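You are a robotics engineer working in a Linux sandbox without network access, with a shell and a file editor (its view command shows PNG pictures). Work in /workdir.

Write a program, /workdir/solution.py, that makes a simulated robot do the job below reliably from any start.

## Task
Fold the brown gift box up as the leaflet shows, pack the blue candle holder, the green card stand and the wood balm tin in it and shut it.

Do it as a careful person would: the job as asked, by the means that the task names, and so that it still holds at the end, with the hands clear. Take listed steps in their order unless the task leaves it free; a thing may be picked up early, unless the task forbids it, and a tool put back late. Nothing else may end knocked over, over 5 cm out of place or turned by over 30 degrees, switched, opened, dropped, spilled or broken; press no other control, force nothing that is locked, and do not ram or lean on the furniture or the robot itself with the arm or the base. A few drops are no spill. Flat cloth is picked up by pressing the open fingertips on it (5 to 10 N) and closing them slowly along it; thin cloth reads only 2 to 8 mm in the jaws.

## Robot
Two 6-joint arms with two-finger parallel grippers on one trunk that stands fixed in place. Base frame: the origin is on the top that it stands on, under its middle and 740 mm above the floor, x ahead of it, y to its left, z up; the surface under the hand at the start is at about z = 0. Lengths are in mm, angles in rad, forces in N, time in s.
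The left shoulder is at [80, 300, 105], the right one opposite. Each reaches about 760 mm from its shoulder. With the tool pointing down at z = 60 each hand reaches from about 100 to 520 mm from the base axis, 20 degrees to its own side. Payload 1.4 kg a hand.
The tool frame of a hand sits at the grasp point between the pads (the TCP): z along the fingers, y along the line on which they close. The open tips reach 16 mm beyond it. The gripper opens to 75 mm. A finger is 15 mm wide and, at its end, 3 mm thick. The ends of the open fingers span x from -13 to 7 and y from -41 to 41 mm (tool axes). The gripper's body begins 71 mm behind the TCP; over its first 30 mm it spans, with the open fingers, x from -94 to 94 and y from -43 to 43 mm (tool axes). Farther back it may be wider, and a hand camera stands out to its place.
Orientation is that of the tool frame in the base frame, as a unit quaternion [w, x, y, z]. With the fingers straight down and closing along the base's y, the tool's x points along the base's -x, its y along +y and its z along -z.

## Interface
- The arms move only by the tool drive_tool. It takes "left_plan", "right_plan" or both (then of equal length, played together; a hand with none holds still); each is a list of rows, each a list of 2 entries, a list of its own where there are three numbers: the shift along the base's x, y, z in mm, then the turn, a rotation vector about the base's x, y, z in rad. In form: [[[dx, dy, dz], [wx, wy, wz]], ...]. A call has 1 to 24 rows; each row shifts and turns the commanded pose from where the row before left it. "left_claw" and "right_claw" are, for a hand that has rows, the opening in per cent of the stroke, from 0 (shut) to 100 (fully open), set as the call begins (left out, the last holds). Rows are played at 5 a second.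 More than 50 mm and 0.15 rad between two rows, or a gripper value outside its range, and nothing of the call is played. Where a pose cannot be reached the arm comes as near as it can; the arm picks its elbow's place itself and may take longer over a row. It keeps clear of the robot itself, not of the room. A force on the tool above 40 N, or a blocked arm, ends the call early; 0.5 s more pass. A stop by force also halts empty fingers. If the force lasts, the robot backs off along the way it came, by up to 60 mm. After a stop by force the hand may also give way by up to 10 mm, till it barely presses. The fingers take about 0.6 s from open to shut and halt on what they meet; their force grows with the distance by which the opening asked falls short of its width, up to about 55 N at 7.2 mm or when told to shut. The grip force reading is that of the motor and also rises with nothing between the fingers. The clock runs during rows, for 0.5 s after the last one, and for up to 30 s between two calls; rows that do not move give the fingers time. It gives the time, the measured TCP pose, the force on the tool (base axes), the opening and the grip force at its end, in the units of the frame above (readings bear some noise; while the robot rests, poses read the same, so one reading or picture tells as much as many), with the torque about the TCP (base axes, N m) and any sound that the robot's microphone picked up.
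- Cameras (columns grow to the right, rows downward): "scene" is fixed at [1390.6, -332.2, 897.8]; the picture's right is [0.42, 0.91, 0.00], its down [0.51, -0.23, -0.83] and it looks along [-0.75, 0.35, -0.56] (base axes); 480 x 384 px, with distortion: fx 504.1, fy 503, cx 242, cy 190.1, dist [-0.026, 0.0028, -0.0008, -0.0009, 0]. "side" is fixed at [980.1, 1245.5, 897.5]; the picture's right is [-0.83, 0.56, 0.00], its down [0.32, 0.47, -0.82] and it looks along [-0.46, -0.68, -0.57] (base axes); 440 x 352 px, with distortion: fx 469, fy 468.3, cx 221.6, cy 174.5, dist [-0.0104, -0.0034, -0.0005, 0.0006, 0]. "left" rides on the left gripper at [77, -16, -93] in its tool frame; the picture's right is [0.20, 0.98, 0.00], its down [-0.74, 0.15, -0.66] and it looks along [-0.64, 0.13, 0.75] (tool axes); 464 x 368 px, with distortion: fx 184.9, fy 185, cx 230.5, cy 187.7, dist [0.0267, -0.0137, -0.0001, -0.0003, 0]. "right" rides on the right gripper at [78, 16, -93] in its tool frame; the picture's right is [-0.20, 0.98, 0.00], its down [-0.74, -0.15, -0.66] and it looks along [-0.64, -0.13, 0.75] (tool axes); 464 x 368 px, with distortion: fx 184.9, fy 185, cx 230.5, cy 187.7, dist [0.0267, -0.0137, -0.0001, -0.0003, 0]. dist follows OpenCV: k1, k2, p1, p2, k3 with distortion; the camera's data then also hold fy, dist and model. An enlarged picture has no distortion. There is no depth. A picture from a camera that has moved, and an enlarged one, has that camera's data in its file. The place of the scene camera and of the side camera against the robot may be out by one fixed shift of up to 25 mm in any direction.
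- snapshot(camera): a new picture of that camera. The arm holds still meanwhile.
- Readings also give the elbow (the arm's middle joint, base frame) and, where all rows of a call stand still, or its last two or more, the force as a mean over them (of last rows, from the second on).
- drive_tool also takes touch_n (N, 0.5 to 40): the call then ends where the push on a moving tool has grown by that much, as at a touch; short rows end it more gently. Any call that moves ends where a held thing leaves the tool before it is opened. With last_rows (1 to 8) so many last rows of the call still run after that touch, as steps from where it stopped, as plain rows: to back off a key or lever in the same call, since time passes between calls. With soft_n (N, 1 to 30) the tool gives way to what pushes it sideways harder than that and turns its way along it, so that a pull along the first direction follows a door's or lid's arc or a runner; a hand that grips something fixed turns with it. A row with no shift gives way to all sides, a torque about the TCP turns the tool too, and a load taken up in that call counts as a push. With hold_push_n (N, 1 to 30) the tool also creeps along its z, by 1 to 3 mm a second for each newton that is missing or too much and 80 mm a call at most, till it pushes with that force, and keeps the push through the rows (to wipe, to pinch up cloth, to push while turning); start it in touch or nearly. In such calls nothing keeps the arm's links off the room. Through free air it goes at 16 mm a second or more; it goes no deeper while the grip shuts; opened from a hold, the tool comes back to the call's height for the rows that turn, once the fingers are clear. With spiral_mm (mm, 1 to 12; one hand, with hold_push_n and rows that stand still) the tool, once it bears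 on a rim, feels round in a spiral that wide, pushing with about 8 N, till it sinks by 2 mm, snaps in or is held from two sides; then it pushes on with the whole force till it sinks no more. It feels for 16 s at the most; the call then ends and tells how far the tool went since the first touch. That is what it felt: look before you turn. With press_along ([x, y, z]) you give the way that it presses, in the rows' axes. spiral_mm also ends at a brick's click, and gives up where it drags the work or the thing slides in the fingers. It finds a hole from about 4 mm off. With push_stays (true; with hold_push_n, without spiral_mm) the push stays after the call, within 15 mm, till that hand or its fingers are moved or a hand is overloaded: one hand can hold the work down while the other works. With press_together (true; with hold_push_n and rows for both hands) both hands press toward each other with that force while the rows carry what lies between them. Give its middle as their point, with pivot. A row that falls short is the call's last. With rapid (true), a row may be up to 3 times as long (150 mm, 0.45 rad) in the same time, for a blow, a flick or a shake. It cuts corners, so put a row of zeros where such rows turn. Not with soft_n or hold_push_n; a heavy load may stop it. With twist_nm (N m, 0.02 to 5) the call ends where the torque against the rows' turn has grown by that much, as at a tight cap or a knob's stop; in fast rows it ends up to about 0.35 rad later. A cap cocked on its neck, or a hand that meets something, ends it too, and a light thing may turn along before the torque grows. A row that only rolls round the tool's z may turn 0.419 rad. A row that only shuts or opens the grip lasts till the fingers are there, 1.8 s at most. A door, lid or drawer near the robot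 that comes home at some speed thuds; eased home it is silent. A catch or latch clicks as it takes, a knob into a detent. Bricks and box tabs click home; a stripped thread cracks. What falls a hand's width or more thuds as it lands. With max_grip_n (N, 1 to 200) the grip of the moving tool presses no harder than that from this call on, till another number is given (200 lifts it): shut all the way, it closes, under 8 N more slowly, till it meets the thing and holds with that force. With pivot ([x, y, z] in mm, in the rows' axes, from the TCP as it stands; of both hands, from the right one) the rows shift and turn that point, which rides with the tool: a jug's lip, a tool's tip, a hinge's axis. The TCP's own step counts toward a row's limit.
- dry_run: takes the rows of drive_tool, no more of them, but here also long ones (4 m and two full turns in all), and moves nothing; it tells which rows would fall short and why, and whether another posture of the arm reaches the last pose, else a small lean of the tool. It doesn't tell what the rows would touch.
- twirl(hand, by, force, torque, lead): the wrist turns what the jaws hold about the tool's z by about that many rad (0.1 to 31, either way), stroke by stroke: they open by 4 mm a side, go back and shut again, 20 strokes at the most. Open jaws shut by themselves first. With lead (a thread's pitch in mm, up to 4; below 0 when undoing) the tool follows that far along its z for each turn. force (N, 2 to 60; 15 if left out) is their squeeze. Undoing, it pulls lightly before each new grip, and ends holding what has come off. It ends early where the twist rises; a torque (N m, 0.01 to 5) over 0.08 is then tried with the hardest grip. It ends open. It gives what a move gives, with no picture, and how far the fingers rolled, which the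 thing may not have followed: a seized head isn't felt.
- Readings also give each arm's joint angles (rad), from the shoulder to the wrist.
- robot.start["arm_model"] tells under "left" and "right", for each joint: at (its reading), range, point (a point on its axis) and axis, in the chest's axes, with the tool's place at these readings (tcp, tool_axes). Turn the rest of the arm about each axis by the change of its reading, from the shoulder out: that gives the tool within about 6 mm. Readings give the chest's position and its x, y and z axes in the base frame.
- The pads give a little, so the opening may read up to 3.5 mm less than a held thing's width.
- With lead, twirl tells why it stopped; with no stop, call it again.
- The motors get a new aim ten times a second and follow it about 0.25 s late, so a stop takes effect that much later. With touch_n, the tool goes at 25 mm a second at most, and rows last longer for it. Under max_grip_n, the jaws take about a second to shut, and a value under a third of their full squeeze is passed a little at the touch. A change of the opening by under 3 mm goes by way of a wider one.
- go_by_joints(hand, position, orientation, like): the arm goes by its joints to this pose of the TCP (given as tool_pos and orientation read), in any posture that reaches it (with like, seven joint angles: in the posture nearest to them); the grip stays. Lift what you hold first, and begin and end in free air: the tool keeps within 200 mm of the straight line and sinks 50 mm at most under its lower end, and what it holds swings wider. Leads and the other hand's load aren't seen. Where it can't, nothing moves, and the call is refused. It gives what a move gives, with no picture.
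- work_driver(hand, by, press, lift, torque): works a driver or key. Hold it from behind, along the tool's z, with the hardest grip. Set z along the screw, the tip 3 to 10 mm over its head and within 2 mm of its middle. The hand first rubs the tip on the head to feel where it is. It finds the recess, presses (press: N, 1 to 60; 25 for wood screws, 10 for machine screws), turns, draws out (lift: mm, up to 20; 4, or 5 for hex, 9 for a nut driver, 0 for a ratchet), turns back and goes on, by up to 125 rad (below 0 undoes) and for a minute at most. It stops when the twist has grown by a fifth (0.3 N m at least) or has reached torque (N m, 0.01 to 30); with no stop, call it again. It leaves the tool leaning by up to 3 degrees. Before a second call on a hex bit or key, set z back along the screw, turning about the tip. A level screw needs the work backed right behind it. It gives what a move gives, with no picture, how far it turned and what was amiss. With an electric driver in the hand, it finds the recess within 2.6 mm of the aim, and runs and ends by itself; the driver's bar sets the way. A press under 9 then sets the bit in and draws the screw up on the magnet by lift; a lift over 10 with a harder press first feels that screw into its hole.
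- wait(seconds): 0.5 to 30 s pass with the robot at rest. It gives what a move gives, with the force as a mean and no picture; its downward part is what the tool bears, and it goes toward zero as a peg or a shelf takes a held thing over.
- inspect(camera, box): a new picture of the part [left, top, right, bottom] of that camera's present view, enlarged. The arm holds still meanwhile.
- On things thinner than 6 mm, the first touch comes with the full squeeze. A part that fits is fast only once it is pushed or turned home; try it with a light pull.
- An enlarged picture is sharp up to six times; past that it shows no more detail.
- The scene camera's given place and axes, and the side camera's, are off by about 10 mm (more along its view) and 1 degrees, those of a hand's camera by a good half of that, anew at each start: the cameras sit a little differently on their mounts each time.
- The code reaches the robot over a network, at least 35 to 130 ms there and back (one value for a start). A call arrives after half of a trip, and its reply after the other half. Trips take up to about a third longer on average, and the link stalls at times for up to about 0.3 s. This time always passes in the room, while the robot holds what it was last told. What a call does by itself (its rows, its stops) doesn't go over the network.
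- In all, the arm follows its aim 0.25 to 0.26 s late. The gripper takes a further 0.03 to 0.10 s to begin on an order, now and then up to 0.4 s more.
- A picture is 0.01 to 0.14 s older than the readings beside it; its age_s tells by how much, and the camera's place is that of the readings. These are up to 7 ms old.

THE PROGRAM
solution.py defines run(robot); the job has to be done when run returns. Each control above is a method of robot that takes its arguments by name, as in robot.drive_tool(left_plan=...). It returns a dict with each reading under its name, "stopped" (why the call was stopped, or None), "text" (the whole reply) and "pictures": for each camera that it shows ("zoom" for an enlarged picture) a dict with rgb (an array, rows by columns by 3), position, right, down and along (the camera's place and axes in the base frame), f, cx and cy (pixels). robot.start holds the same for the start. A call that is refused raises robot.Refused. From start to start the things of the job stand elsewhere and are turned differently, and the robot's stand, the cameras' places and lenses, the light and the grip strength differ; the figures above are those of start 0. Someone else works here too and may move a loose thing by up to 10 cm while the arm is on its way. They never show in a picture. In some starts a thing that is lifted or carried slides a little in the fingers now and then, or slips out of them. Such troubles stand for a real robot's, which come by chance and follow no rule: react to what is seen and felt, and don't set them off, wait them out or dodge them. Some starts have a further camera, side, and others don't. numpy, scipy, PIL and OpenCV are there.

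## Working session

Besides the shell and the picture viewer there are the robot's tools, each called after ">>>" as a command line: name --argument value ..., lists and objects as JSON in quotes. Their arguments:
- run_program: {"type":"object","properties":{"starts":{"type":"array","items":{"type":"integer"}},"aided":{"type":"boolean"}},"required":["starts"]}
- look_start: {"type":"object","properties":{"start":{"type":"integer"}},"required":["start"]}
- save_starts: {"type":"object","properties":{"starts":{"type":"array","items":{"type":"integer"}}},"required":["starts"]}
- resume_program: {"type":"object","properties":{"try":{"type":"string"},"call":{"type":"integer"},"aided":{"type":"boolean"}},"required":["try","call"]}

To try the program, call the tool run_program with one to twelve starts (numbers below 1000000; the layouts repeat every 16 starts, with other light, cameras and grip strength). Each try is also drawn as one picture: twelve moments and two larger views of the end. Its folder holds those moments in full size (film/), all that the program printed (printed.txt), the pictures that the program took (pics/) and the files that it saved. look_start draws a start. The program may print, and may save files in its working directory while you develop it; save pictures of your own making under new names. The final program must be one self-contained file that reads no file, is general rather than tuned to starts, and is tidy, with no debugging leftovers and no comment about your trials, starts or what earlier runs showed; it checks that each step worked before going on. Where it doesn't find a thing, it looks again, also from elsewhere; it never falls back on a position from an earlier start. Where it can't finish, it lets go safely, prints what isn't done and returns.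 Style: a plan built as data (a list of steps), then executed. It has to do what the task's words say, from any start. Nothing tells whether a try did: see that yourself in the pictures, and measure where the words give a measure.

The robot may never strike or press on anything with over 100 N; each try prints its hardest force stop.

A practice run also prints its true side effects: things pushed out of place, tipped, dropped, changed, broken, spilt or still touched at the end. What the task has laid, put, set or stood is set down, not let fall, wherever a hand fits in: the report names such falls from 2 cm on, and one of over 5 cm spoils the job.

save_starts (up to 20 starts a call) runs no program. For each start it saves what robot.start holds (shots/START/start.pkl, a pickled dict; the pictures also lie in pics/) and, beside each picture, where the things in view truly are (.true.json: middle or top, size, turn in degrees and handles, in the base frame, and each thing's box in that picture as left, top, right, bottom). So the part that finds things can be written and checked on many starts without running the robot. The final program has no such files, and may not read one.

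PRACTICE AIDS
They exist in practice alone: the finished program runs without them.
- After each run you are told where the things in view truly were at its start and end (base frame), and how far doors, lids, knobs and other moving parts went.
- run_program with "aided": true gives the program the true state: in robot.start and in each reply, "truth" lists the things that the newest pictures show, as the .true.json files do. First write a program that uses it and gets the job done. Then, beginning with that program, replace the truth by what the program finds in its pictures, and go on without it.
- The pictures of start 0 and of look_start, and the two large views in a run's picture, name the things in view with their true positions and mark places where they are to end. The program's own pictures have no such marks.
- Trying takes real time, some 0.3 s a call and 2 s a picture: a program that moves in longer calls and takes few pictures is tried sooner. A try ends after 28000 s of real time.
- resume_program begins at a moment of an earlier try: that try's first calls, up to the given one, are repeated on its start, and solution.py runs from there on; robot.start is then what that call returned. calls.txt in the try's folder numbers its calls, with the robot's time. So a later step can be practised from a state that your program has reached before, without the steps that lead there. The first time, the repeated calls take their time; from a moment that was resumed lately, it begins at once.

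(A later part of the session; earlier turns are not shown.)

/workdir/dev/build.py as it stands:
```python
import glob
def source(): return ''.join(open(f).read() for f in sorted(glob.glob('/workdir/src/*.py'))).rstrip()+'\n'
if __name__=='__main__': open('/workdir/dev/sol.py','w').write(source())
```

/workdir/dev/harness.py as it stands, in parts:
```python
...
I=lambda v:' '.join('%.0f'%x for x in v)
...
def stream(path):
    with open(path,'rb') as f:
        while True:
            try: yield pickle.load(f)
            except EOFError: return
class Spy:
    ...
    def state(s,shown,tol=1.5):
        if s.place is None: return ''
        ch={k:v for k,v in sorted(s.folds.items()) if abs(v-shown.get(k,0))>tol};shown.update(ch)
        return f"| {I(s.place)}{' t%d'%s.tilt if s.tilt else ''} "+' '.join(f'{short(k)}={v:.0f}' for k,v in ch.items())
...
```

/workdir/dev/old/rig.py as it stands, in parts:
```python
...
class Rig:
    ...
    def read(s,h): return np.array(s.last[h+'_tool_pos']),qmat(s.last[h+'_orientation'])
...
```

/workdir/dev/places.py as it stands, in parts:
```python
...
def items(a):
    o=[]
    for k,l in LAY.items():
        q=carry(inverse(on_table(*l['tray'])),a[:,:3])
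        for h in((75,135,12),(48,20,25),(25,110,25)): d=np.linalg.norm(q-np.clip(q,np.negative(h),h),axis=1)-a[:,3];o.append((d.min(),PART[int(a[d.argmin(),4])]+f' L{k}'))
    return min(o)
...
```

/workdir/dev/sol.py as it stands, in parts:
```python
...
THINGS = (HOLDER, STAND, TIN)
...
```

View /tmp/ends.png

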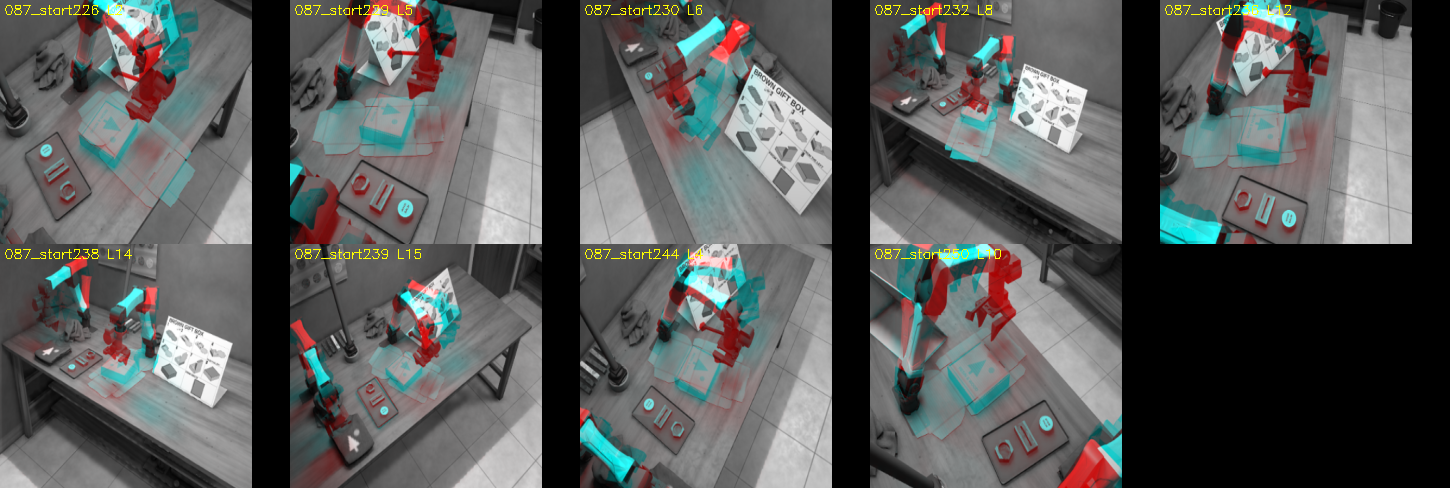

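```bash
cd /workdir && cat > dev/nudged.py <<'E'
import sys,glob; sys.path.insert(0,'/workdir/dev')
from harness import *
for d in sum([sorted(glob.glob(f'runs/{r}*')) for r in sys.argv[1:]],[]):
    last={};o=[]
    for e in stream(d+'/state.pkl'):
        for k,t in e['things'].items():
            if 'gift' in k or e['index']>20 and k in [t.name for t in THINGS]: continue
            p=np.array(t['centre'][:2])
            if k in last and np.linalg.norm(p-last[k])>1.9: o.append(f"{e['index']}:{k.split()[-2][:4]} {k.split()[-1]} {I(p-last[k])}")
            if k not in last or np.linalg.norm(p-last[k])>1.9: last[k]=p
    if o: print(d[5:],'L%d'%(int(d.split('start')[1])%16),'; '.join(o))
E
python3 dev/nudged.py 086 087; ./t 087_start239 588 600; ./t 087_start244 408 440 | cut -c1-130
```

```text
086_start224 L0 14:gree t-shirt 10 4; 16:gree t-shirt -10 -4; 20:gree t-shirt 10 4
086_start231 L7 20:gree t-shirt 10 4; 24:gree t-shirt -10 -4
086_start233 L9 20:gree t-shirt 10 4
086_start235 L11 18:gree t-shirt 10 4; 18:gree t-shirt -10 -4; 20:gree t-shirt 10 4
086_start237 L13 20:gree t-shirt 10 4; 21:gree t-shirt -10 -4; 24:gree t-shirt 10 4
086_start241 L1 20:gree t-shirt 10 4
086_start259 L3 14:gree t-shirt 10 4; 16:gree t-shirt -10 -4; 20:gree t-shirt 10 4
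087_start226 L2 21:gree t-shirt 10 4; 24:gree t-shirt -10 -4
087_start229 L5 20:gree t-shirt 10 4
087_start230 L6 20:gree t-shirt 10 4
087_start232 L8 3:cand holder 0 -3; 3:card stand 0 -3; 3:balm tin -1 -2; 5:orde tray 0 -3; 19:gree t-shirt 10 4
087_start236 L12 20:gree t-shirt 10 4
087_start238 L14 20:gree t-shirt 10 4
087_start239 L15 1:cand holder 1 -3; 1:card stand 1 -2; 1:orde tray 1 -2; 3:cand holder 2 -6; 3:card stand 3 -5; 3:balm tin 4 -4; 3:orde tray 4 -7; 20:gree t-shirt 10 4
087_start244 L4 14:gree t-shirt 10 4; 16:gree t-shirt -10 -4; 20:gree t-shirt 10 4; 24:gree t-shirt -10 -4
087_start250 L10 20:gree t-shirt 10 4; 21:gree t-shirt -10 -4; 24:gree t-shirt 10 4
588 975 crease:1003 L -0 1 2 F -3 1 0 o52 | 254 218 -147 
589 976 crease:1004 L -0 0 2 F -1 0 1 o52 | 254 218 -147 
590 978 crease:1005 :811 L -0 0 0 F -1 0 0 o52 | 254 218 -147 
591 980 crease:1006 L 2 -3 -4 F 4 -2 22 o51 | 254 218 -147 
592 982 crease:1007 L -3 -2 -4 F -3 -4 22 o38 | 255 218 -147 flap=2
593 984 crease:1008 L -0 -3 -6 F -0 -3 20 o38 | 255 218 -147 flap=30
594 986 crease:1011 L -0 -2 -4 F -4 -1 14 o26 | 254 217 -147 flap=63 w-=63
595 988 crease:1014 L -8 -1 -3 F 0 -1 1 o6 | 258 216 -146 flap=13 stopped in row 5 (left hand): the force on the tool passed its limit at 40 N (the readings are
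596 989 let_go:1136 :828 L 6 -2 -6 F -2 1 -0 o0 | 258 215 -146 flap=15
597 990 let_go:1136 :829 L 8 -2 -7 F -0 -0 -1 o0 | 258 215 -146 
598 991 let_go:1136 :830 L 8 -2 -7 F 0 1 -1 o0 | 258 215 -146 
599 992 let_go:1136 :832 L 9 -1 -7 F -0 -0 -2 o0 | 258 215 -146 
600 993 let_go:1137 :828 R -0 -0 -1 F 1 -0 -2 o75 | 258 215 -146 
408 640 roll_front:1256 L 1 -0 -1 F 1 -2 -0 o75 | 414 304 -110 
409 641 roll_front:1257 L 0 1 1 F -0 0 2 o75 | 414 304 -110 
410 643 roll_front:1258 L -4 1 -2 F -3 -0 22 o73 | 413 304 -110 be+=78 be-=80 s-=92
411 645 roll_front:1259 R 0 -2 -6 F -4 -0 -1 o0 | 413 304 -110 
412 647 roll_front:1260 R 12 -2 -24 F 4 -0 -0 o0 | 413 304 -110 
413 649 roll_front:1261 R 5 -2 -11 F 2 -1 8 o0 | 413 304 -110 
414 650 roll_front:1262 L -1 -1 -2 F 1 -0 -1 o75 | 413 304 -110 
415 653 roll_front:1265 L -2 0 -1 F -1 -1 1 o48 | 413 304 -110 
416 654 roll_front:1266 L -2 -2 -0 F -0 4 1 o48 | 413 304 -110 
417 655 roll_front:1267 L -1 2 -5 F 1 -2 1 o48 | 413 304 -110 
418 656 roll_front:1268 L -0 1 -7 F -0 3 1 o36 | 413 304 -110 
419 658 roll_front:1269 R -2 -1 -1 F -1 -0 -0 o0 | 411 303 -109 fe+=86 fe-=80 s-=87
420 659 roll_front:1272 L 1 1 -4 F -1 3 1 o32 | 411 303 -109 
421 660 roll_front:1272 L -0 1 -3 F -0 -0 0 o27 | 411 303 -109 
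422 662 roll_front:1274 :1285 L 0 0 -1 F 1 1 -0 o31 | 411 303 -109 
423 663 roll_front:1274 :1286 L -1 0 -0 F -1 1 0 o2 | 411 301 -109 fe+=92
424 664 roll_front:1274 :1287 L -1 0 -0 F 0 1 -0 o2 | 411 301 -109 
425 665 let_go:1136 :828 L -0 -0 -2 F 0 0 -0 o2 | 411 301 -109 t1 s+=87
426 666 let_go:1136 :829 L -1 1 -2 F -0 -0 -1 o24 | 411 301 -109 fe+=84
427 668 let_go:1136 :830 L 0 0 -2 F -0 1 -1 o24 | 411 301 -109 
428 669 let_go:1136 :832 L -0 -0 -1 F -1 -2 -1 o24 | 411 301 -109 
429 670 let_go:1137 :828 R -3 -1 -0 F 1 0 -1 o0 | 411 301 -109 
430 670 let_go:1137 :829 R -2 -0 -1 F 0 -0 -2 o0 | 411 301 -109 
431 672 let_go:1137 :830 R -2 1 0 F -3 -0 1 o0 | 411 301 -109 
432 674 let_go:1139 :817 L -1 -3 -1 F -2 2 1 o75 | 411 301 -109 
433 674 let_go:1139 :818 L 1 -1 -1 F -3 2 2 o75 R -2 1 0 F -2 -1 0 o0 | 411 301 -109 
434 679 let_go:1141 :1133 R -1 -0 -1 F 1 -0 -2 o74 | 411 301 -109 
435 680 let_go:1141 :1133 L 0 -0 -1 F 1 -0 1 o75 R -1 -0 -0 F -0 1 0 o74 | 411 301 -109 
```

```bash
cd /workdir && python3 dev/build.py && awk 'length>120{print FILENAME": "FNR": "length}' dev/sol.py; python3 -m pyflakes dev/sol.py 2>&1 | head; python3 - <<'E'
import ast,re,collections
s=open('dev/sol.py').read();t=ast.parse(s)
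names=[n.name for n in ast.walk(t) if isinstance(n,(ast.FunctionDef,ast.ClassDef))]+[x.id for n in t.body if isinstance(n,ast.Assign) for x in ast.walk(n.targets[0]) if isinstance(x,ast.Name)]
print([n for n in names if len(re.findall(r'\b'+n+r'\b',s))<2])
E
grep -n "#" dev/sol.py | grep -v "# -----" | cut -c1-170 | sed -n 1,60p; grep -n "open(\|print(\|truth\|pickle" dev/sol.py
```

```text
dev/sol.py: 954: 121
python3.13: No module named pyflakes
['run']
116:STIFFNESS = np.array([200, 200, 200, 16, 14, 12])  # N m per rad
117:WRIST_PLAY = 0.0042  # rad to either side
118:WRIST_ROOM = 0.06  # rad kept off the end of the wrist's pitch
119:STRETCHED = 0.3  # rad of the elbow, under which the arm is too nearly straight
120:TIP = 16  # from the TCP to the fingertips
122:# Spread of what the readings hide: joint offsets, the arm's mount and the camera's mount.
228:CARD = 3.0  # thickness
398:        self.hue = green - 0.6 * red - 0.4 * blue  # higher on card than on wood
403:        if self.frame[2, 2] > -0.2:  # Seen from the side, what is dark above the fingertips is the room.
641:# A thing's top tells its shape and colours by the distances from its middle. Its width is that between the jaws,
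642:# its period the turn after which it is gripped alike, and its spot its place on the box's floor.
667:    # A fine chequer keeps faint markings from scoring.
691:LEAFLET = shift(320, 400) @ turn(Y, -28)  # corner of the room kept for the leaflet's stand; x leads off its face
844:# Postures (position, lean out, lean aside, roll) that show the work area and bend every joint differently.
855:# Pairs of postures (lean out, lean aside, roll) from which the left hand looks; the later ones are second looks.
860:LID_SLANTS = [(22, 2), (36, 5), (80, 52), (84, 65), (86, 78), (90, 90)]  # how the back wall and the lid may rest
871:        self.overlap = None  # where on the blank something lies over its rim
954:# Places (x, y, heading) where the hands reach each part of the work, and ways there that clear the tray and the leaflet.
994:        # A flap that stands up well is clamped between the pads; a low one is only held by its edge.
1253:        # Pressing on the back ears holds the sides upright, so that the front ears lie low.
1264:        # The left jaws take the roll over and close on it.
1340:        self.barred = []  # grips on which a finger has met something
1427:        # The creases' spring keeps the wall short of the hand's arc, and the box slides a little instead.
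1542:        # A flap that lands on the front wall holds the right hand up; the lid is then raised for another go.
1582:# A step is tried until its check holds. After each try the carton is looked at, the watched panels above all.
1583:# After a failed try the plan goes back by so many steps; a step that is not vital may stay short of its check.
1663:        print(f"{step.what}: {trouble}")
1686:        print(f"Giving up: {trouble}")
1693:    print("Not done: " + "; ".join(step.what for step in undone) if undone else "The box is packed and shut.")
```

```bash
cd /workdir && sed -i 's/^# Places (x, y, heading) where the hands reach each part of the work, and ways there that clear the tray and the leaflet\./# Places (x, y, heading) where the hands reach each part of the work, and ways there past the tray and the leaflet./' src/60_fold.py && python3 dev/build.py && cp dev/sol.py solution.py && cp solution.py sol_088.py && rm -rf src_087 && cp -r src src_088 && python3 -c "import solution"
```

```text
(no output)
```

>>> run_program --starts '[304,305,306,307,311,313,314,315,317,319]'

```text
start 304: the program ran to its end; ended at 1413 s after 897 calls; force stops 1, the hardest at 40 N; side effects: none; picture: runs/088_start304/film.png
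truly, at the start (base frame, mm): brown gift box middle [383.0, 250.0, 2.0], turned 94.0 degrees; blue candle holder middle [334.0, -29.0, 14.0], turned 89.0 degrees; brown gift box inside top [381.0, 250.0, 3.0], turned 94.0 degrees; green card stand middle [419.0, -31.0, 14.0], turned 89.0 degrees; wood balm tin middle [504.0, -33.0, 14.0], turned 89.0 degrees; folded green t-shirt middle [455.0, -245.0, 31.0], turned 91.0 degrees; folded green t-shirt middle [445.0, -249.0, 10.0], turned 89.0 degrees; brown gift box right side middle [375.0, 361.0, 2.0], turned to 0.0 degrees (shut 90.0, open 0.0); brown gift box front wall middle [489.0, 258.0, 2.0], turned to -0.0 degrees (shut 90.0, open 0.0); brown gift box right front ear middle [482.0, 368.0, 2.0], turned to -0.0 degrees (shut 90.0, open 0.0); brown gift box wall top middle [517.0, 260.0, 2.0], turned to -0.0 degrees (shut 90.0, open 0.0); brown gift box back wall middle [277.0, 243.0, 2.0], turned to -0.0 degrees (shut 90.0, open 0.0); brown gift box right back ear middle [270.0, 353.0, 2.0], turned to 0.0 degrees (shut 90.0, open 0.0); brown gift box inner wall middle [544.0, 261.0, 2.0], turned to 0.0 degrees (shut 90.0, open 0.0); brown gift box left side middle [391.0, 139.0, 2.0], turned to 0.0 degrees (shut 90.0, open 0.0); blue t-shirt middle [208.0, -283.0, 31.0], its own corners (two of the hem, then the upper outer ends) [[285.0, -276.0, 1.0], [213.0, -286.0, 1.0], [157.0, -182.0, 1.0], [262.0, -358.0, 1.0]], the middle of its top edge [123.0, -259.0, 5.0], 20% lying open
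truly, at the end (base frame, mm): brown gift box middle [316.0, 226.0, 2.0], turned -81.0 degrees; brown gift box inside top [318.0, 226.0, 3.0], turned -81.0 degrees; green card stand middle [308.0, 262.0, 13.0], turned -172.0 degrees; wood balm tin middle [357.0, 199.0, 13.0], turned 128.0 degrees; blue t-shirt middle [208.0, -283.0, 31.0], its own corners (two of the hem, then the upper outer ends) [[285.0, -276.0, 1.0], [213.0, -286.0, 1.0], [157.0, -182.0, 1.0], [262.0, -358.0, 1.0]], the middle of its top edge [123.0, -259.0, 5.0], 20% lying open; folded green t-shirt middle [455.0, -245.0, 31.0], turned 91.0 degrees; folded green t-shirt middle [445.0, -249.0, 10.0], turned 89.0 degrees; brown gift box left back ear middle [385.0, 297.0, 26.0], turned to 89.9 degrees (shut 90.0, open 0.0); brown gift box left lid wing middle [306.0, 308.0, 31.0], turned to 87.8 degrees (shut 90.0, open 0.0); brown gift box left side middle [303.0, 312.0, 26.0], turned to 89.3 degrees (shut 90.0, open 0.0); brown gift box back wall middle [397.0, 239.0, 26.0], turned to 89.6 degrees (shut 90.0, open 0.0); brown gift box lid middle [322.0, 227.0, 49.0], turned to 91.3 degrees (shut 90.0, open 0.0); box leaflet middle [148.0, 634.0, 133.0], turned 104.0 degrees; brown gift box left front ear middle [230.0, 271.0, 26.0], turned to 89.6 degrees (shut 90.0, open 0.0); grey order tray middle [419.0, -31.0, 6.0], turned 89.0 degrees; brown gift box right back ear middle [403.0, 180.0, 26.0], turned to 89.9 degrees (shut 90.0, open 0.0)
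truly, parts that move: brown gift box right side turns from 90 (shut) to 0 (open) degrees: 0 at the start, 0 to 149.3 on the way, 89.3 at the end; brown gift box front wall turns from 90 (shut) to 0 (open) degrees: -0 at the start, -1.9 to 90.6 on the way, 89.4 at the end; brown gift box right front ear turns from 90 (shut) to 0 (open) degrees: -0 at the start, -27.4 to 158.8 on the way, 89.6 at the end; brown gift box wall top turns from 90 (shut) to 0 (open) degrees: -0 at the start, -0.2 to 98.1 on the way, 88.6 at the end; brown gift box back wall turns from 90 (shut) to 0 (open) degrees: -0 at the start, -1.3 to 90.5 on the way, 89.6 at the end; brown gift box right back ear turns from 90 (shut) to 0 (open) degrees: 0 at the start, -27.6 to 172 on the way, 89.9 at the end; brown gift box inner wall turns from 90 (shut) to 0 (open) degrees: 0 at the start, -0.2 to 106.8 on the way, 90.5 at the end; brown gift box left side turns from 90 (shut) to 0 (open) degrees: 0 at the start, 0 to 149 on the way, 89.3 at the end
crease the second side: stopped in row 4 (left hand): the force on the tool passed its limit at 40 N (the readings are from after the stop); the commanded pose is now the measured one
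The box is packed and shut.

start 305: the program ran to its end; ended at 1332 s after 833 calls; force stops 0; side effects: none; picture: runs/088_start305/film.png
truly, at the start (base frame, mm): brown gift box middle [344.0, 231.0, 2.0], turned 86.0 degrees; blue candle holder middle [379.0, -5.0, 14.0], turned -91.0 degrees; brown gift box inside top [342.0, 231.0, 3.0], turned 86.0 degrees; green card stand middle [294.0, -4.0, 14.0], turned -91.0 degrees; wood balm tin middle [209.0, -3.0, 14.0], turned -91.0 degrees; folded green t-shirt middle [455.0, -245.0, 31.0], turned 91.0 degrees; folded green t-shirt middle [445.0, -249.0, 10.0], turned 89.0 degrees; brown gift box right side middle [350.0, 342.0, 2.0], turned to 0.0 degrees (shut 90.0, open 0.0); brown gift box right front ear middle [458.0, 335.0, 2.0], turned to -0.0 degrees (shut 90.0, open 0.0); brown gift box front wall middle [450.0, 225.0, 2.0], turned to -0.0 degrees (shut 90.0, open 0.0); brown gift box wall top middle [477.0, 223.0, 2.0], turned to -0.0 degrees (shut 90.0, open 0.0); brown gift box inner wall middle [505.0, 221.0, 2.0], turned to 0.0 degrees (shut 90.0, open 0.0); brown gift box right back ear middle [245.0, 348.0, 2.0], turned to 0.0 degrees (shut 90.0, open 0.0); brown gift box back wall middle [238.0, 238.0, 2.0], turned to -0.0 degrees (shut 90.0, open 0.0); blue t-shirt middle [208.0, -283.0, 31.0], its own corners (two of the hem, then the upper outer ends) [[285.0, -276.0, 1.0], [213.0, -286.0, 1.0], [157.0, -182.0, 1.0], [262.0, -358.0, 1.0]], the middle of its top edge [123.0, -259.0, 5.0], 20% lying open; brown gift box left side middle [337.0, 120.0, 2.0], turned to 0.0 degrees (shut 90.0, open 0.0)
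truly, at the end (base frame, mm): brown gift box middle [311.0, 219.0, 2.0], turned -84.0 degrees; blue candle holder middle [288.0, 180.0, 13.0], turned -53.0 degrees; brown gift box inside top [313.0, 219.0, 3.0], turned -84.0 degrees; green card stand middle [312.0, 254.0, 13.0], turned 7.0 degrees; blue t-shirt middle [208.0, -283.0, 31.0], its own corners (two of the hem, then the upper outer ends) [[285.0, -276.0, 1.0], [213.0, -286.0, 1.0], [157.0, -182.0, 1.0], [262.0, -358.0, 1.0]], the middle of its top edge [123.0, -259.0, 5.0], 20% lying open; folded green t-shirt middle [455.0, -245.0, 31.0], turned 91.0 degrees; folded green t-shirt middle [445.0, -249.0, 10.0], turned 89.0 degrees; brown gift box left back ear middle [382.0, 287.0, 26.0], turned to 90.0 degrees (shut 90.0, open 0.0); brown gift box left lid wing middle [304.0, 301.0, 31.0], turned to 87.7 degrees (shut 90.0, open 0.0); brown gift box left side middle [302.0, 305.0, 26.0], turned to 89.2 degrees (shut 90.0, open 0.0); brown gift box back wall middle [392.0, 228.0, 26.0], turned to 90.5 degrees (shut 90.0, open 0.0); box leaflet middle [145.0, 607.0, 133.0], turned 85.0 degrees; brown gift box lid middle [316.0, 219.0, 50.0], turned to 90.2 degrees (shut 90.0, open 0.0); brown gift box left front ear middle [227.0, 267.0, 26.0], turned to 89.6 degrees (shut 90.0, open 0.0); grey order tray middle [294.0, -4.0, 6.0], turned -91.0 degrees; brown gift box right back ear middle [396.0, 169.0, 26.0], turned to 90.0 degrees (shut 90.0, open 0.0)
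truly, parts that move: brown gift box right side turns from 90 (shut) to 0 (open) degrees: 0 at the start, 0 to 150.5 on the way, 89.2 at the end; brown gift box right front ear turns from 90 (shut) to 0 (open) degrees: -0 at the start, -30.2 to 156 on the way, 89.6 at the end; brown gift box front wall turns from 90 (shut) to 0 (open) degrees: -0 at the start, -3.6 to 90.6 on the way, 89.4 at the end; brown gift box wall top turns from 90 (shut) to 0 (open) degrees: -0 at the start, -0.2 to 98.6 on the way, 90.3 at the end; brown gift box inner wall turns from 90 (shut) to 0 (open) degrees: 0 at the start, -0.1 to 104.8 on the way, 88.9 at the end; brown gift box right back ear turns from 90 (shut) to 0 (open) degrees: 0 at the start, -30.3 to 172 on the way, 90 at the end; brown gift box back wall turns from 90 (shut) to 0 (open) degrees: -0 at the start, -1.3 to 90.5 on the way, 90.5 at the end; brown gift box left side turns from 90 (shut) to 0 (open) degrees: 0 at the start, 0 to 148.9 on the way, 89.2 at the end
The box is packed and shut.

start 306: the program ran to its end; ended at 1377 s after 892 calls; force stops 1, the hardest at 40 N; side effects: none; picture: runs/088_start306/film.png
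truly, at the start (base frame, mm): brown gift box middle [465.0, 265.0, 2.0], turned 89.0 degrees; blue candle holder middle [344.0, -30.0, 14.0], turned -102.0 degrees; brown gift box inside top [463.0, 265.0, 3.0], turned 89.0 degrees; green card stand middle [261.0, -12.0, 14.0], turned -102.0 degrees; wood balm tin middle [178.0, 6.0, 14.0], turned -102.0 degrees; folded green t-shirt middle [455.0, -245.0, 31.0], turned 91.0 degrees; folded green t-shirt middle [445.0, -249.0, 10.0], turned 89.0 degrees; brown gift box back wall middle [359.0, 268.0, 2.0], turned to -0.0 degrees (shut 90.0, open 0.0); brown gift box right back ear middle [362.0, 379.0, 2.0], turned to 0.0 degrees (shut 90.0, open 0.0); brown gift box right side middle [467.0, 376.0, 2.0], turned to 0.0 degrees (shut 90.0, open 0.0); brown gift box lid middle [258.0, 270.0, 2.0], turned to 0.0 degrees (shut 90.0, open 0.0); brown gift box left back ear middle [357.0, 157.0, 2.0], turned to 0.0 degrees (shut 90.0, open 0.0); brown gift box left side middle [462.0, 154.0, 2.0], turned to 0.0 degrees (shut 90.0, open 0.0); brown gift box right lid wing middle [257.0, 371.0, 2.0], turned to 0.0 degrees (shut 90.0, open 0.0); blue t-shirt middle [208.0, -283.0, 31.0], its own corners (two of the hem, then the upper outer ends) [[285.0, -276.0, 1.0], [213.0, -286.0, 1.0], [157.0, -182.0, 1.0], [262.0, -358.0, 1.0]], the middle of its top edge [123.0, -259.0, 5.0], 20% lying open; brown gift box front wall middle [571.0, 263.0, 2.0], turned to -0.0 degrees (shut 90.0, open 0.0)
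truly, at the end (base frame, mm): brown gift box middle [317.0, 218.0, 2.0], turned -79.0 degrees; blue candle holder middle [295.0, 178.0, 13.0], turned -48.0 degrees; brown gift box inside top [319.0, 218.0, 3.0], turned -79.0 degrees; green card stand middle [309.0, 251.0, 13.0], turned 12.0 degrees; wood balm tin middle [364.0, 192.0, 13.0], turned -30.0 degrees; blue t-shirt middle [208.0, -283.0, 31.0], its own corners (two of the hem, then the upper outer ends) [[285.0, -276.0, 1.0], [213.0, -286.0, 1.0], [157.0, -182.0, 1.0], [262.0, -358.0, 1.0]], the middle of its top edge [123.0, -259.0, 5.0], 20% lying open; folded green t-shirt middle [455.0, -245.0, 31.0], turned 91.0 degrees; folded green t-shirt middle [445.0, -249.0, 10.0], turned 89.0 degrees; brown gift box left back ear middle [382.0, 291.0, 26.0], turned to 90.0 degrees (shut 90.0, open 0.0); brown gift box left lid wing middle [303.0, 299.0, 31.0], turned to 87.7 degrees (shut 90.0, open 0.0); brown gift box left side middle [300.0, 303.0, 26.0], turned to 89.2 degrees (shut 90.0, open 0.0); brown gift box back wall middle [397.0, 234.0, 26.0], turned to 90.5 degrees (shut 90.0, open 0.0); brown gift box lid middle [322.0, 219.0, 49.0], turned to 90.3 degrees (shut 90.0, open 0.0); box leaflet middle [153.0, 628.0, 133.0], turned 90.0 degrees; brown gift box left front ear middle [229.0, 259.0, 26.0], turned to 89.6 degrees (shut 90.0, open 0.0); grey order tray middle [261.0, -12.0, 6.0], turned -102.0 degrees
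truly, parts that move: brown gift box back wall turns from 90 (shut) to 0 (open) degrees: -0 at the start, -1.7 to 90.5 on the way, 90.5 at the end; brown gift box right back ear turns from 90 (shut) to 0 (open) degrees: 0 at the start, -28.6 to 172 on the way, 90 at the end; brown gift box right side turns from 90 (shut) to 0 (open) degrees: 0 at the start, 0 to 150.1 on the way, 89.2 at the end; brown gift box lid turns from 90 (shut) to 0 (open) degrees: 0 at the start, -0.5 to 90.3 on the way, 90.3 at the end; brown gift box left back ear turns from 90 (shut) to 0 (open) degrees: 0 at the start, -25.3 to 172 on the way, 90 at the end; brown gift box left side turns from 90 (shut) to 0 (open) degrees: 0 at the start, 0 to 148.8 on the way, 89.2 at the end; brown gift box right lid wing turns from 90 (shut) to 0 (open) degrees: 0 at the start, 0 to 172 on the way, 94.5 at the end; brown gift box front wall turns from 90 (shut) to 0 (open) degrees: -0 at the start, -1.9 to 90.6 on the way, 89.4 at the end
crease the second side: stopped in row 4 (left hand): the force on the tool passed its limit at 40 N (the readings are from after the stop); the commanded pose is now the measured one
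The box is packed and shut.

start 307: the program ran to its end; ended at 1555 s after 976 calls; force stops 2, the hardest at 40 N; side effects: none; picture: runs/088_start307/film.png
truly, at the start (base frame, mm): brown gift box middle [282.0, 260.0, 2.0], turned 96.0 degrees; blue candle holder middle [315.0, -10.0, 14.0], turned 86.0 degrees; brown gift box inside top [280.0, 260.0, 3.0], turned 96.0 degrees; green card stand middle [399.0, -16.0, 14.0], turned 86.0 degrees; wood balm tin middle [484.0, -22.0, 14.0], turned 86.0 degrees; folded green t-shirt middle [455.0, -245.0, 31.0], turned 91.0 degrees; brown gift box front wall middle [388.0, 270.0, 2.0], turned to -0.0 degrees (shut 90.0, open 0.0); brown gift box wall top middle [416.0, 273.0, 2.0], turned to 0.0 degrees (shut 90.0, open 0.0); folded green t-shirt middle [445.0, -249.0, 10.0], turned 89.0 degrees; brown gift box inner wall middle [443.0, 276.0, 2.0], turned to 0.0 degrees (shut 90.0, open 0.0); brown gift box right front ear middle [378.0, 381.0, 2.0], turned to 0.0 degrees (shut 90.0, open 0.0); brown gift box left front ear middle [400.0, 160.0, 2.0], turned to 0.0 degrees (shut 90.0, open 0.0); brown gift box right side middle [271.0, 371.0, 2.0], turned to -0.0 degrees (shut 90.0, open 0.0); blue t-shirt middle [208.0, -283.0, 31.0], its own corners (two of the hem, then the upper outer ends) [[285.0, -276.0, 1.0], [213.0, -286.0, 1.0], [157.0, -182.0, 1.0], [262.0, -358.0, 1.0]], the middle of its top edge [123.0, -259.0, 5.0], 20% lying open; brown gift box left side middle [293.0, 149.0, 2.0], turned to 0.0 degrees (shut 90.0, open 0.0); brown gift box back wall middle [176.0, 249.0, 2.0], turned to 0.1 degrees (shut 90.0, open 0.0)
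truly, at the end (base frame, mm): brown gift box middle [323.0, 219.0, 2.0], turned -81.0 degrees; blue candle holder middle [302.0, 180.0, 13.0], turned 125.0 degrees; green card stand middle [318.0, 252.0, 13.0], turned -172.0 degrees; wood balm tin middle [365.0, 188.0, 13.0], turned 126.0 degrees; blue t-shirt middle [208.0, -283.0, 31.0], its own corners (two of the hem, then the upper outer ends) [[285.0, -276.0, 1.0], [213.0, -286.0, 1.0], [157.0, -182.0, 1.0], [262.0, -358.0, 1.0]], the middle of its top edge [123.0, -259.0, 5.0], 20% lying open; folded green t-shirt middle [455.0, -245.0, 31.0], turned 91.0 degrees; folded green t-shirt middle [445.0, -249.0, 10.0], turned 89.0 degrees; brown gift box left lid wing middle [312.0, 301.0, 31.0], turned to 87.7 degrees (shut 90.0, open 0.0); brown gift box left side middle [310.0, 305.0, 26.0], turned to 89.2 degrees (shut 90.0, open 0.0); box leaflet middle [196.0, 630.0, 133.0], turned 78.0 degrees; brown gift box back wall middle [404.0, 232.0, 26.0], turned to 90.4 degrees (shut 90.0, open 0.0); brown gift box lid middle [328.0, 220.0, 50.0], turned to 90.4 degrees (shut 90.0, open 0.0); brown gift box left front ear middle [237.0, 264.0, 26.0], turned to 89.6 degrees (shut 90.0, open 0.0); grey order tray middle [399.0, -16.0, 6.0], turned 86.0 degrees; brown gift box right back ear middle [410.0, 172.0, 26.0], turned to 89.8 degrees (shut 90.0, open 0.0); brown gift box wall top middle [246.0, 207.0, 51.0], turned to 89.7 degrees (shut 90.0, open 0.0)
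truly, parts that move: brown gift box front wall turns from 90 (shut) to 0 (open) degrees: -0 at the start, -4.1 to 90.6 on the way, 89.4 at the end; brown gift box wall top turns from 90 (shut) to 0 (open) degrees: 0 at the start, -0.2 to 98.3 on the way, 89.7 at the end; brown gift box inner wall turns from 90 (shut) to 0 (open) degrees: 0 at the start, -0.1 to 104.8 on the way, 89.5 at the end; brown gift box right front ear turns from 90 (shut) to 0 (open) degrees: 0 at the start, -27.8 to 157.9 on the way, 89.6 at the end; brown gift box left front ear turns from 90 (shut) to 0 (open) degrees: 0 at the start, -24.7 to 164 on the way, 89.6 at the end; brown gift box right side turns from 90 (shut) to 0 (open) degrees: -0 at the start, -0 to 149.6 on the way, 89.2 at the end; brown gift box left side turns from 90 (shut) to 0 (open) degrees: 0 at the start, 0 to 148.6 on the way, 89.2 at the end; brown gift box back wall turns from 90 (shut) to 0 (open) degrees: 0.1 at the start, -2.6 to 90.5 on the way, 90.4 at the end
crease the first side: stopped in row 4 (left hand): the force on the tool passed its limit at 40 N (the readings are from after the stop); the commanded pose is now the measured one
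crease the first wing: stopped in row 4 (left hand): the force on the tool passed its limit at 40 N (the readings are from after the stop); the commanded pose is now the measured one
The box is packed and shut.

start 311: the program ran to its end; ended at 1472 s after 929 calls; force stops 3, the hardest at 40 N; side effects: none; picture: runs/088_start311/film.png
truly, at the start (base frame, mm): brown gift box middle [322.0, 235.0, 2.0], turned 97.0 degrees; blue candle holder middle [290.0, -27.0, 14.0], turned 91.0 degrees; brown gift box inside top [320.0, 234.0, 3.0], turned 97.0 degrees; green card stand middle [375.0, -25.0, 14.0], turned 91.0 degrees; wood balm tin middle [460.0, -24.0, 14.0], turned 91.0 degrees; folded green t-shirt middle [455.0, -245.0, 31.0], turned 91.0 degrees; folded green t-shirt middle [445.0, -249.0, 10.0], turned 89.0 degrees; brown gift box front wall middle [427.0, 248.0, 2.0], turned to -0.0 degrees (shut 90.0, open 0.0); brown gift box right front ear middle [414.0, 358.0, 2.0], turned to -0.0 degrees (shut 90.0, open 0.0); brown gift box wall top middle [455.0, 252.0, 2.0], turned to -0.0 degrees (shut 90.0, open 0.0); brown gift box inner wall middle [482.0, 255.0, 2.0], turned to 0.0 degrees (shut 90.0, open 0.0); brown gift box right side middle [308.0, 345.0, 2.0], turned to 0.0 degrees (shut 90.0, open 0.0); blue t-shirt middle [208.0, -283.0, 31.0], its own corners (two of the hem, then the upper outer ends) [[285.0, -276.0, 1.0], [213.0, -286.0, 1.0], [157.0, -182.0, 1.0], [262.0, -358.0, 1.0]], the middle of its top edge [123.0, -259.0, 5.0], 20% lying open; brown gift box left front ear middle [443.0, 138.0, 2.0], turned to -0.0 degrees (shut 90.0, open 0.0); brown gift box left side middle [336.0, 124.0, 2.0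], turned to 0.0 degrees (shut 90.0, open 0.0); brown gift box back wall middle [217.0, 221.0, 2.0], turned to -0.0 degrees (shut 90.0, open 0.0)
truly, at the end (base frame, mm): brown gift box middle [319.0, 222.0, 2.0], turned -85.0 degrees; blue candle holder middle [294.0, 188.0, 13.0], turned 123.0 degrees; brown gift box inside top [321.0, 222.0, 3.0], turned -85.0 degrees; green card stand middle [316.0, 259.0, 13.0], turned -175.0 degrees; wood balm tin middle [364.0, 191.0, 13.0], turned 128.0 degrees; blue t-shirt middle [208.0, -283.0, 31.0], its own corners (two of the hem, then the upper outer ends) [[285.0, -276.0, 1.0], [213.0, -286.0, 1.0], [157.0, -182.0, 1.0], [262.0, -358.0, 1.0]], the middle of its top edge [123.0, -259.0, 5.0], 20% lying open; folded green t-shirt middle [455.0, -245.0, 31.0], turned 91.0 degrees; folded green t-shirt middle [445.0, -249.0, 10.0], turned 89.0 degrees; brown gift box left lid wing middle [315.0, 304.0, 31.0], turned to 87.8 degrees (shut 90.0, open 0.0); brown gift box left side middle [312.0, 308.0, 26.0], turned to 89.3 degrees (shut 90.0, open 0.0); box leaflet middle [203.0, 612.0, 133.0], turned 87.0 degrees; brown gift box back wall middle [401.0, 229.0, 26.0], turned to 89.0 degrees (shut 90.0, open 0.0); brown gift box lid middle [325.0, 222.0, 50.0], turned to 91.7 degrees (shut 90.0, open 0.0); brown gift box left front ear middle [236.0, 272.0, 26.0], turned to 89.6 degrees (shut 90.0, open 0.0); grey order tray middle [376.0, -24.0, 6.0], turned 91.0 degrees; brown gift box wall top middle [241.0, 215.0, 51.0], turned to 90.2 degrees (shut 90.0, open 0.0)
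truly, parts that move: brown gift box front wall turns from 90 (shut) to 0 (open) degrees: -0 at the start, -4.3 to 90.6 on the way, 89.4 at the end; brown gift box right front ear turns from 90 (shut) to 0 (open) degrees: -0 at the start, -27.7 to 157.9 on the way, 89.6 at the end; brown gift box wall top turns from 90 (shut) to 0 (open) degrees: -0 at the start, -0.2 to 97.5 on the way, 90.2 at the end; brown gift box inner wall turns from 90 (shut) to 0 (open) degrees: 0 at the start, -0.2 to 107.2 on the way, 88.9 at the end; brown gift box right side turns from 90 (shut) to 0 (open) degrees: 0 at the start, 0 to 149.6 on the way, 89.3 at the end; brown gift box left front ear turns from 90 (shut) to 0 (open) degrees: -0 at the start, -26.6 to 163.6 on the way, 89.6 at the end; brown gift box left side turns from 90 (shut) to 0 (open) degrees: 0 at the start, 0 to 149.3 on the way, 89.3 at the end; brown gift box back wall turns from 90 (shut) to 0 (open) degrees: -0 at the start, -1.5 to 90.5 on the way, 89 at the end
crease the first wing: stopped in row 3 (left hand): the force on the tool passed its limit at 40 N (the readings are from after the stop); the commanded pose is now the measured one
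crease the first wing: stopped in row 2 (left hand): the force on the tool passed its limit at 40 N (the readings are from after the stop); the commanded pose is now the measured one
crease the second wing: stopped in row 4 (left hand): the force on the tool passed its limit at 40 N (the readings are from after the stop); the commanded pose is now the measured one
The box is packed and shut.

start 313: the program ran to its end; ended at 1370 s after 879 calls; force stops 1, the hardest at 40 N; side effects: none; picture: runs/088_start313/film.png
truly, at the start (base frame, mm): brown gift box middle [350.0, 282.0, 2.0], turned 101.0 degrees; blue candle holder middle [333.0, -25.0, 14.0], turned 96.0 degrees; brown gift box inside top [349.0, 282.0, 3.0], turned 101.0 degrees; green card stand middle [417.0, -16.0, 14.0], turned 96.0 degrees; wood balm tin middle [502.0, -8.0, 14.0], turned 96.0 degrees; folded green t-shirt middle [455.0, -245.0, 31.0], turned 91.0 degrees; brown gift box front wall middle [455.0, 302.0, 2.0], turned to -0.0 degrees (shut 90.0, open 0.0); folded green t-shirt middle [445.0, -249.0, 10.0], turned 89.0 degrees; brown gift box wall top middle [482.0, 307.0, 2.0], turned to -0.0 degrees (shut 90.0, open 0.0); brown gift box inner wall middle [509.0, 312.0, 2.0], turned to 0.0 degrees (shut 90.0, open 0.0); brown gift box right side middle [330.0, 391.0, 2.0], turned to 0.0 degrees (shut 90.0, open 0.0); brown gift box right front ear middle [435.0, 411.0, 2.0], turned to -0.0 degrees (shut 90.0, open 0.0); brown gift box left side middle [371.0, 173.0, 2.0], turned to 0.0 degrees (shut 90.0, open 0.0); brown gift box left front ear middle [476.0, 193.0, 2.0], turned to -0.0 degrees (shut 90.0, open 0.0); brown gift box back wall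 middle [246.0, 262.0, 2.0], turned to -0.0 degrees (shut 90.0, open 0.0); blue t-shirt middle [208.0, -283.0, 31.0], its own corners (two of the hem, then the upper outer ends) [[285.0, -276.0, 1.0], [213.0, -286.0, 1.0], [157.0, -182.0, 1.0], [262.0, -358.0, 1.0]], the middle of its top edge [123.0, -259.0, 5.0], 20% lying open
truly, at the end (base frame, mm): brown gift box middle [313.0, 226.0, 2.0], turned -85.0 degrees; blue candle holder middle [290.0, 184.0, 13.0], turned 125.0 degrees; brown gift box inside top [315.0, 226.0, 3.0], turned -85.0 degrees; green card stand middle [310.0, 259.0, 13.0], turned -175.0 degrees; wood balm tin middle [354.0, 193.0, 13.0], turned 131.0 degrees; blue t-shirt middle [208.0, -283.0, 31.0], its own corners (two of the hem, then the upper outer ends) [[285.0, -276.0, 1.0], [213.0, -286.0, 1.0], [157.0, -182.0, 1.0], [262.0, -358.0, 1.0]], the middle of its top edge [123.0, -259.0, 5.0], 20% lying open; folded green t-shirt middle [455.0, -245.0, 31.0], turned 91.0 degrees; folded green t-shirt middle [445.0, -249.0, 10.0], turned 89.0 degrees; brown gift box left back ear middle [386.0, 291.0, 26.0], turned to 89.8 degrees (shut 90.0, open 0.0); brown gift box left lid wing middle [309.0, 308.0, 30.0], turned to 87.8 degrees (shut 90.0, open 0.0); brown gift box left side middle [306.0, 312.0, 26.0], turned to 89.3 degrees (shut 90.0, open 0.0); brown gift box back wall middle [395.0, 232.0, 26.0], turned to 89.2 degrees (shut 90.0, open 0.0); brown gift box lid middle [319.0, 226.0, 49.0], turned to 91.7 degrees (shut 90.0, open 0.0); box leaflet middle [195.0, 650.0, 133.0], turned 98.0 degrees; brown gift box left front ear middle [230.0, 277.0, 26.0], turned to 89.6 degrees (shut 90.0, open 0.0); grey order tray middle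 [417.0, -16.0, 6.0], turned 96.0 degrees
truly, parts that move: brown gift box front wall turns from 90 (shut) to 0 (open) degrees: -0 at the start, -2.4 to 90.6 on the way, 89.4 at the end; brown gift box wall top turns from 90 (shut) to 0 (open) degrees: -0 at the start, -0.2 to 98.8 on the way, 90.2 at the end; brown gift box inner wall turns from 90 (shut) to 0 (open) degrees: 0 at the start, -0.1 to 109.4 on the way, 88.9 at the end; brown gift box right side turns from 90 (shut) to 0 (open) degrees: 0 at the start, 0 to 149.4 on the way, 89.3 at the end; brown gift box right front ear turns from 90 (shut) to 0 (open) degrees: -0 at the start, -27.4 to 158.6 on the way, 89.6 at the end; brown gift box left side turns from 90 (shut) to 0 (open) degrees: 0 at the start, 0 to 149.1 on the way, 89.3 at the end; brown gift box left front ear turns from 90 (shut) to 0 (open) degrees: -0 at the start, -26 to 162.9 on the way, 89.6 at the end; brown gift box back wall turns from 90 (shut) to 0 (open) degrees: -0 at the start, -1.3 to 90.5 on the way, 89.2 at the end
crease the first side: stopped in row 4 (left hand): the force on the tool passed its limit at 40 N (the readings are from after the stop); the commanded pose is now the measured one
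The box is packed and shut.

start 314: the program ran to its end; ended at 1353 s after 837 calls; force stops 0; side effects: none; picture: runs/088_start314/film.png
truly, at the start (base frame, mm): brown gift box middle [354.0, 273.0, 2.0], turned 94.0 degrees; blue candle holder middle [254.0, -18.0, 14.0], turned 83.0 degrees; brown gift box inside top [352.0, 273.0, 3.0], turned 94.0 degrees; green card stand middle [338.0, -29.0, 14.0], turned 83.0 degrees; wood balm tin middle [422.0, -40.0, 14.0], turned 83.0 degrees; folded green t-shirt middle [455.0, -245.0, 31.0], turned 91.0 degrees; brown gift box front wall middle [460.0, 280.0, 2.0], turned to -0.0 degrees (shut 90.0, open 0.0); folded green t-shirt middle [445.0, -249.0, 10.0], turned 89.0 degrees; brown gift box wall top middle [488.0, 281.0, 2.0], turned to -0.0 degrees (shut 90.0, open 0.0); brown gift box right side middle [347.0, 384.0, 2.0], turned to 0.0 degrees (shut 90.0, open 0.0); brown gift box right front ear middle [454.0, 391.0, 2.0], turned to -0.0 degrees (shut 90.0, open 0.0); brown gift box inner wall middle [515.0, 283.0, 2.0], turned to 0.0 degrees (shut 90.0, open 0.0); brown gift box left side middle [361.0, 162.0, 2.0], turned to 0.0 degrees (shut 90.0, open 0.0); brown gift box left front ear middle [468.0, 169.0, 2.0], turned to -0.0 degrees (shut 90.0, open 0.0); brown gift box back wall middle [248.0, 266.0, 2.0], turned to -0.0 degrees (shut 90.0, open 0.0); brown gift box right back ear middle [241.0, 377.0, 2.0], turned to 0.0 degrees (shut 90.0, open 0.0)
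truly, at the end (base frame, mm): brown gift box middle [334.0, 231.0, 2.0], turned -86.0 degrees; blue candle holder middle [310.0, 192.0, 13.0], turned 123.0 degrees; brown gift box inside top [335.0, 231.0, 3.0], turned -86.0 degrees; green card stand middle [329.0, 266.0, 13.0], turned -175.0 degrees; folded green t-shirt middle [455.0, -245.0, 31.0], turned 91.0 degrees; blue t-shirt middle [208.0, -283.0, 31.0], its own corners (two of the hem, then the upper outer ends) [[285.0, -276.0, 1.0], [213.0, -286.0, 1.0], [157.0, -182.0, 1.0], [262.0, -358.0, 1.0]], the middle of its top edge [123.0, -259.0, 5.0], 20% lying open; folded green t-shirt middle [445.0, -249.0, 10.0], turned 89.0 degrees; brown gift box left back ear middle [408.0, 295.0, 26.0], turned to 90.0 degrees (shut 90.0, open 0.0); brown gift box left lid wing middle [330.0, 313.0, 31.0], turned to 87.7 degrees (shut 90.0, open 0.0); brown gift box left side middle [328.0, 317.0, 26.0], turned to 89.2 degrees (shut 90.0, open 0.0); brown gift box back wall middle [415.0, 236.0, 26.0], turned to 90.5 degrees (shut 90.0, open 0.0); brown gift box lid middle [338.0, 231.0, 50.0], turned to 90.1 degrees (shut 90.0, open 0.0); brown gift box left front ear middle [252.0, 283.0, 26.0], turned to 89.6 degrees (shut 90.0, open 0.0); grey order tray middle [338.0, -29.0, 6.0], turned 83.0 degrees; box leaflet middle [156.0, 630.0, 133.0], turned 108.0 degrees; brown gift box wall top middle [255.0, 225.0, 51.0], turned to 88.9 degrees (shut 90.0, open 0.0)
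truly, parts that move: brown gift box front wall turns from 90 (shut) to 0 (open) degrees: -0 at the start, -4 to 90.6 on the way, 89.4 at the end; brown gift box wall top turns from 90 (shut) to 0 (open) degrees: -0 at the start, -0.2 to 97.6 on the way, 88.9 at the end; brown gift box right side turns from 90 (shut) to 0 (open) degrees: 0 at the start, 0 to 149.5 on the way, 89.2 at the end; brown gift box right front ear turns from 90 (shut) to 0 (open) degrees: -0 at the start, -27.7 to 159.7 on the way, 89.6 at the end; brown gift box inner wall turns from 90 (shut) to 0 (open) degrees: 0 at the start, -0.1 to 105.7 on the way, 90.2 at the end; brown gift box left side turns from 90 (shut) to 0 (open) degrees: 0 at the start, -0.1 to 150.8 on the way, 89.2 at the end; brown gift box left front ear turns from 90 (shut) to 0 (open) degrees: -0 at the start, -28.6 to 163.2 on the way, 89.6 at the end; brown gift box back wall turns from 90 (shut) to 0 (open) degrees: -0 at the start, -1.7 to 90.5 on the way, 90.5 at the end
The box is packed and shut.

start 315: the program ran to its end; ended at 1356 s after 885 calls; force stops 2, the hardest at 40 N; side effects: none; picture: runs/088_start315/film.png
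truly, at the start (base frame, mm): brown gift box middle [450.0, 256.0, 2.0], turned 110.0 degrees; blue candle holder middle [275.0, -37.0, 14.0], turned 97.0 degrees; brown gift box inside top [449.0, 255.0, 3.0], turned 110.0 degrees; green card stand middle [360.0, -27.0, 14.0], turned 97.0 degrees; wood balm tin middle [444.0, -16.0, 14.0], turned 97.0 degrees; folded green t-shirt middle [455.0, -245.0, 31.0], turned 91.0 degrees; brown gift box right side middle [412.0, 360.0, 2.0], turned to 0.0 degrees (shut 90.0, open 0.0); folded green t-shirt middle [445.0, -249.0, 10.0], turned 89.0 degrees; brown gift box right back ear middle [313.0, 324.0, 2.0], turned to 0.0 degrees (shut 90.0, open 0.0); brown gift box back wall middle [350.0, 219.0, 2.0], turned to -0.0 degrees (shut 90.0, open 0.0); brown gift box front wall middle [550.0, 292.0, 2.0], turned to -0.0 degrees (shut 90.0, open 0.0); brown gift box right front ear middle [513.0, 397.0, 2.0], turned to -0.0 degrees (shut 90.0, open 0.0); brown gift box left side middle [488.0, 151.0, 2.0], turned to 0.0 degrees (shut 90.0, open 0.0); brown gift box wall top middle [576.0, 302.0, 2.0], turned to -0.0 degrees (shut 90.0, open 0.0); blue t-shirt middle [208.0, -283.0, 31.0], its own corners (two of the hem, then the upper outer ends) [[285.0, -276.0, 1.0], [213.0, -286.0, 1.0], [157.0, -182.0, 1.0], [262.0, -358.0, 1.0]], the middle of its top edge [123.0, -259.0, 5.0], 20% lying open; brown gift box right lid wing middle [218.0, 279.0, 2.0], turned to 0.0 degrees (shut 90.0, open 0.0)
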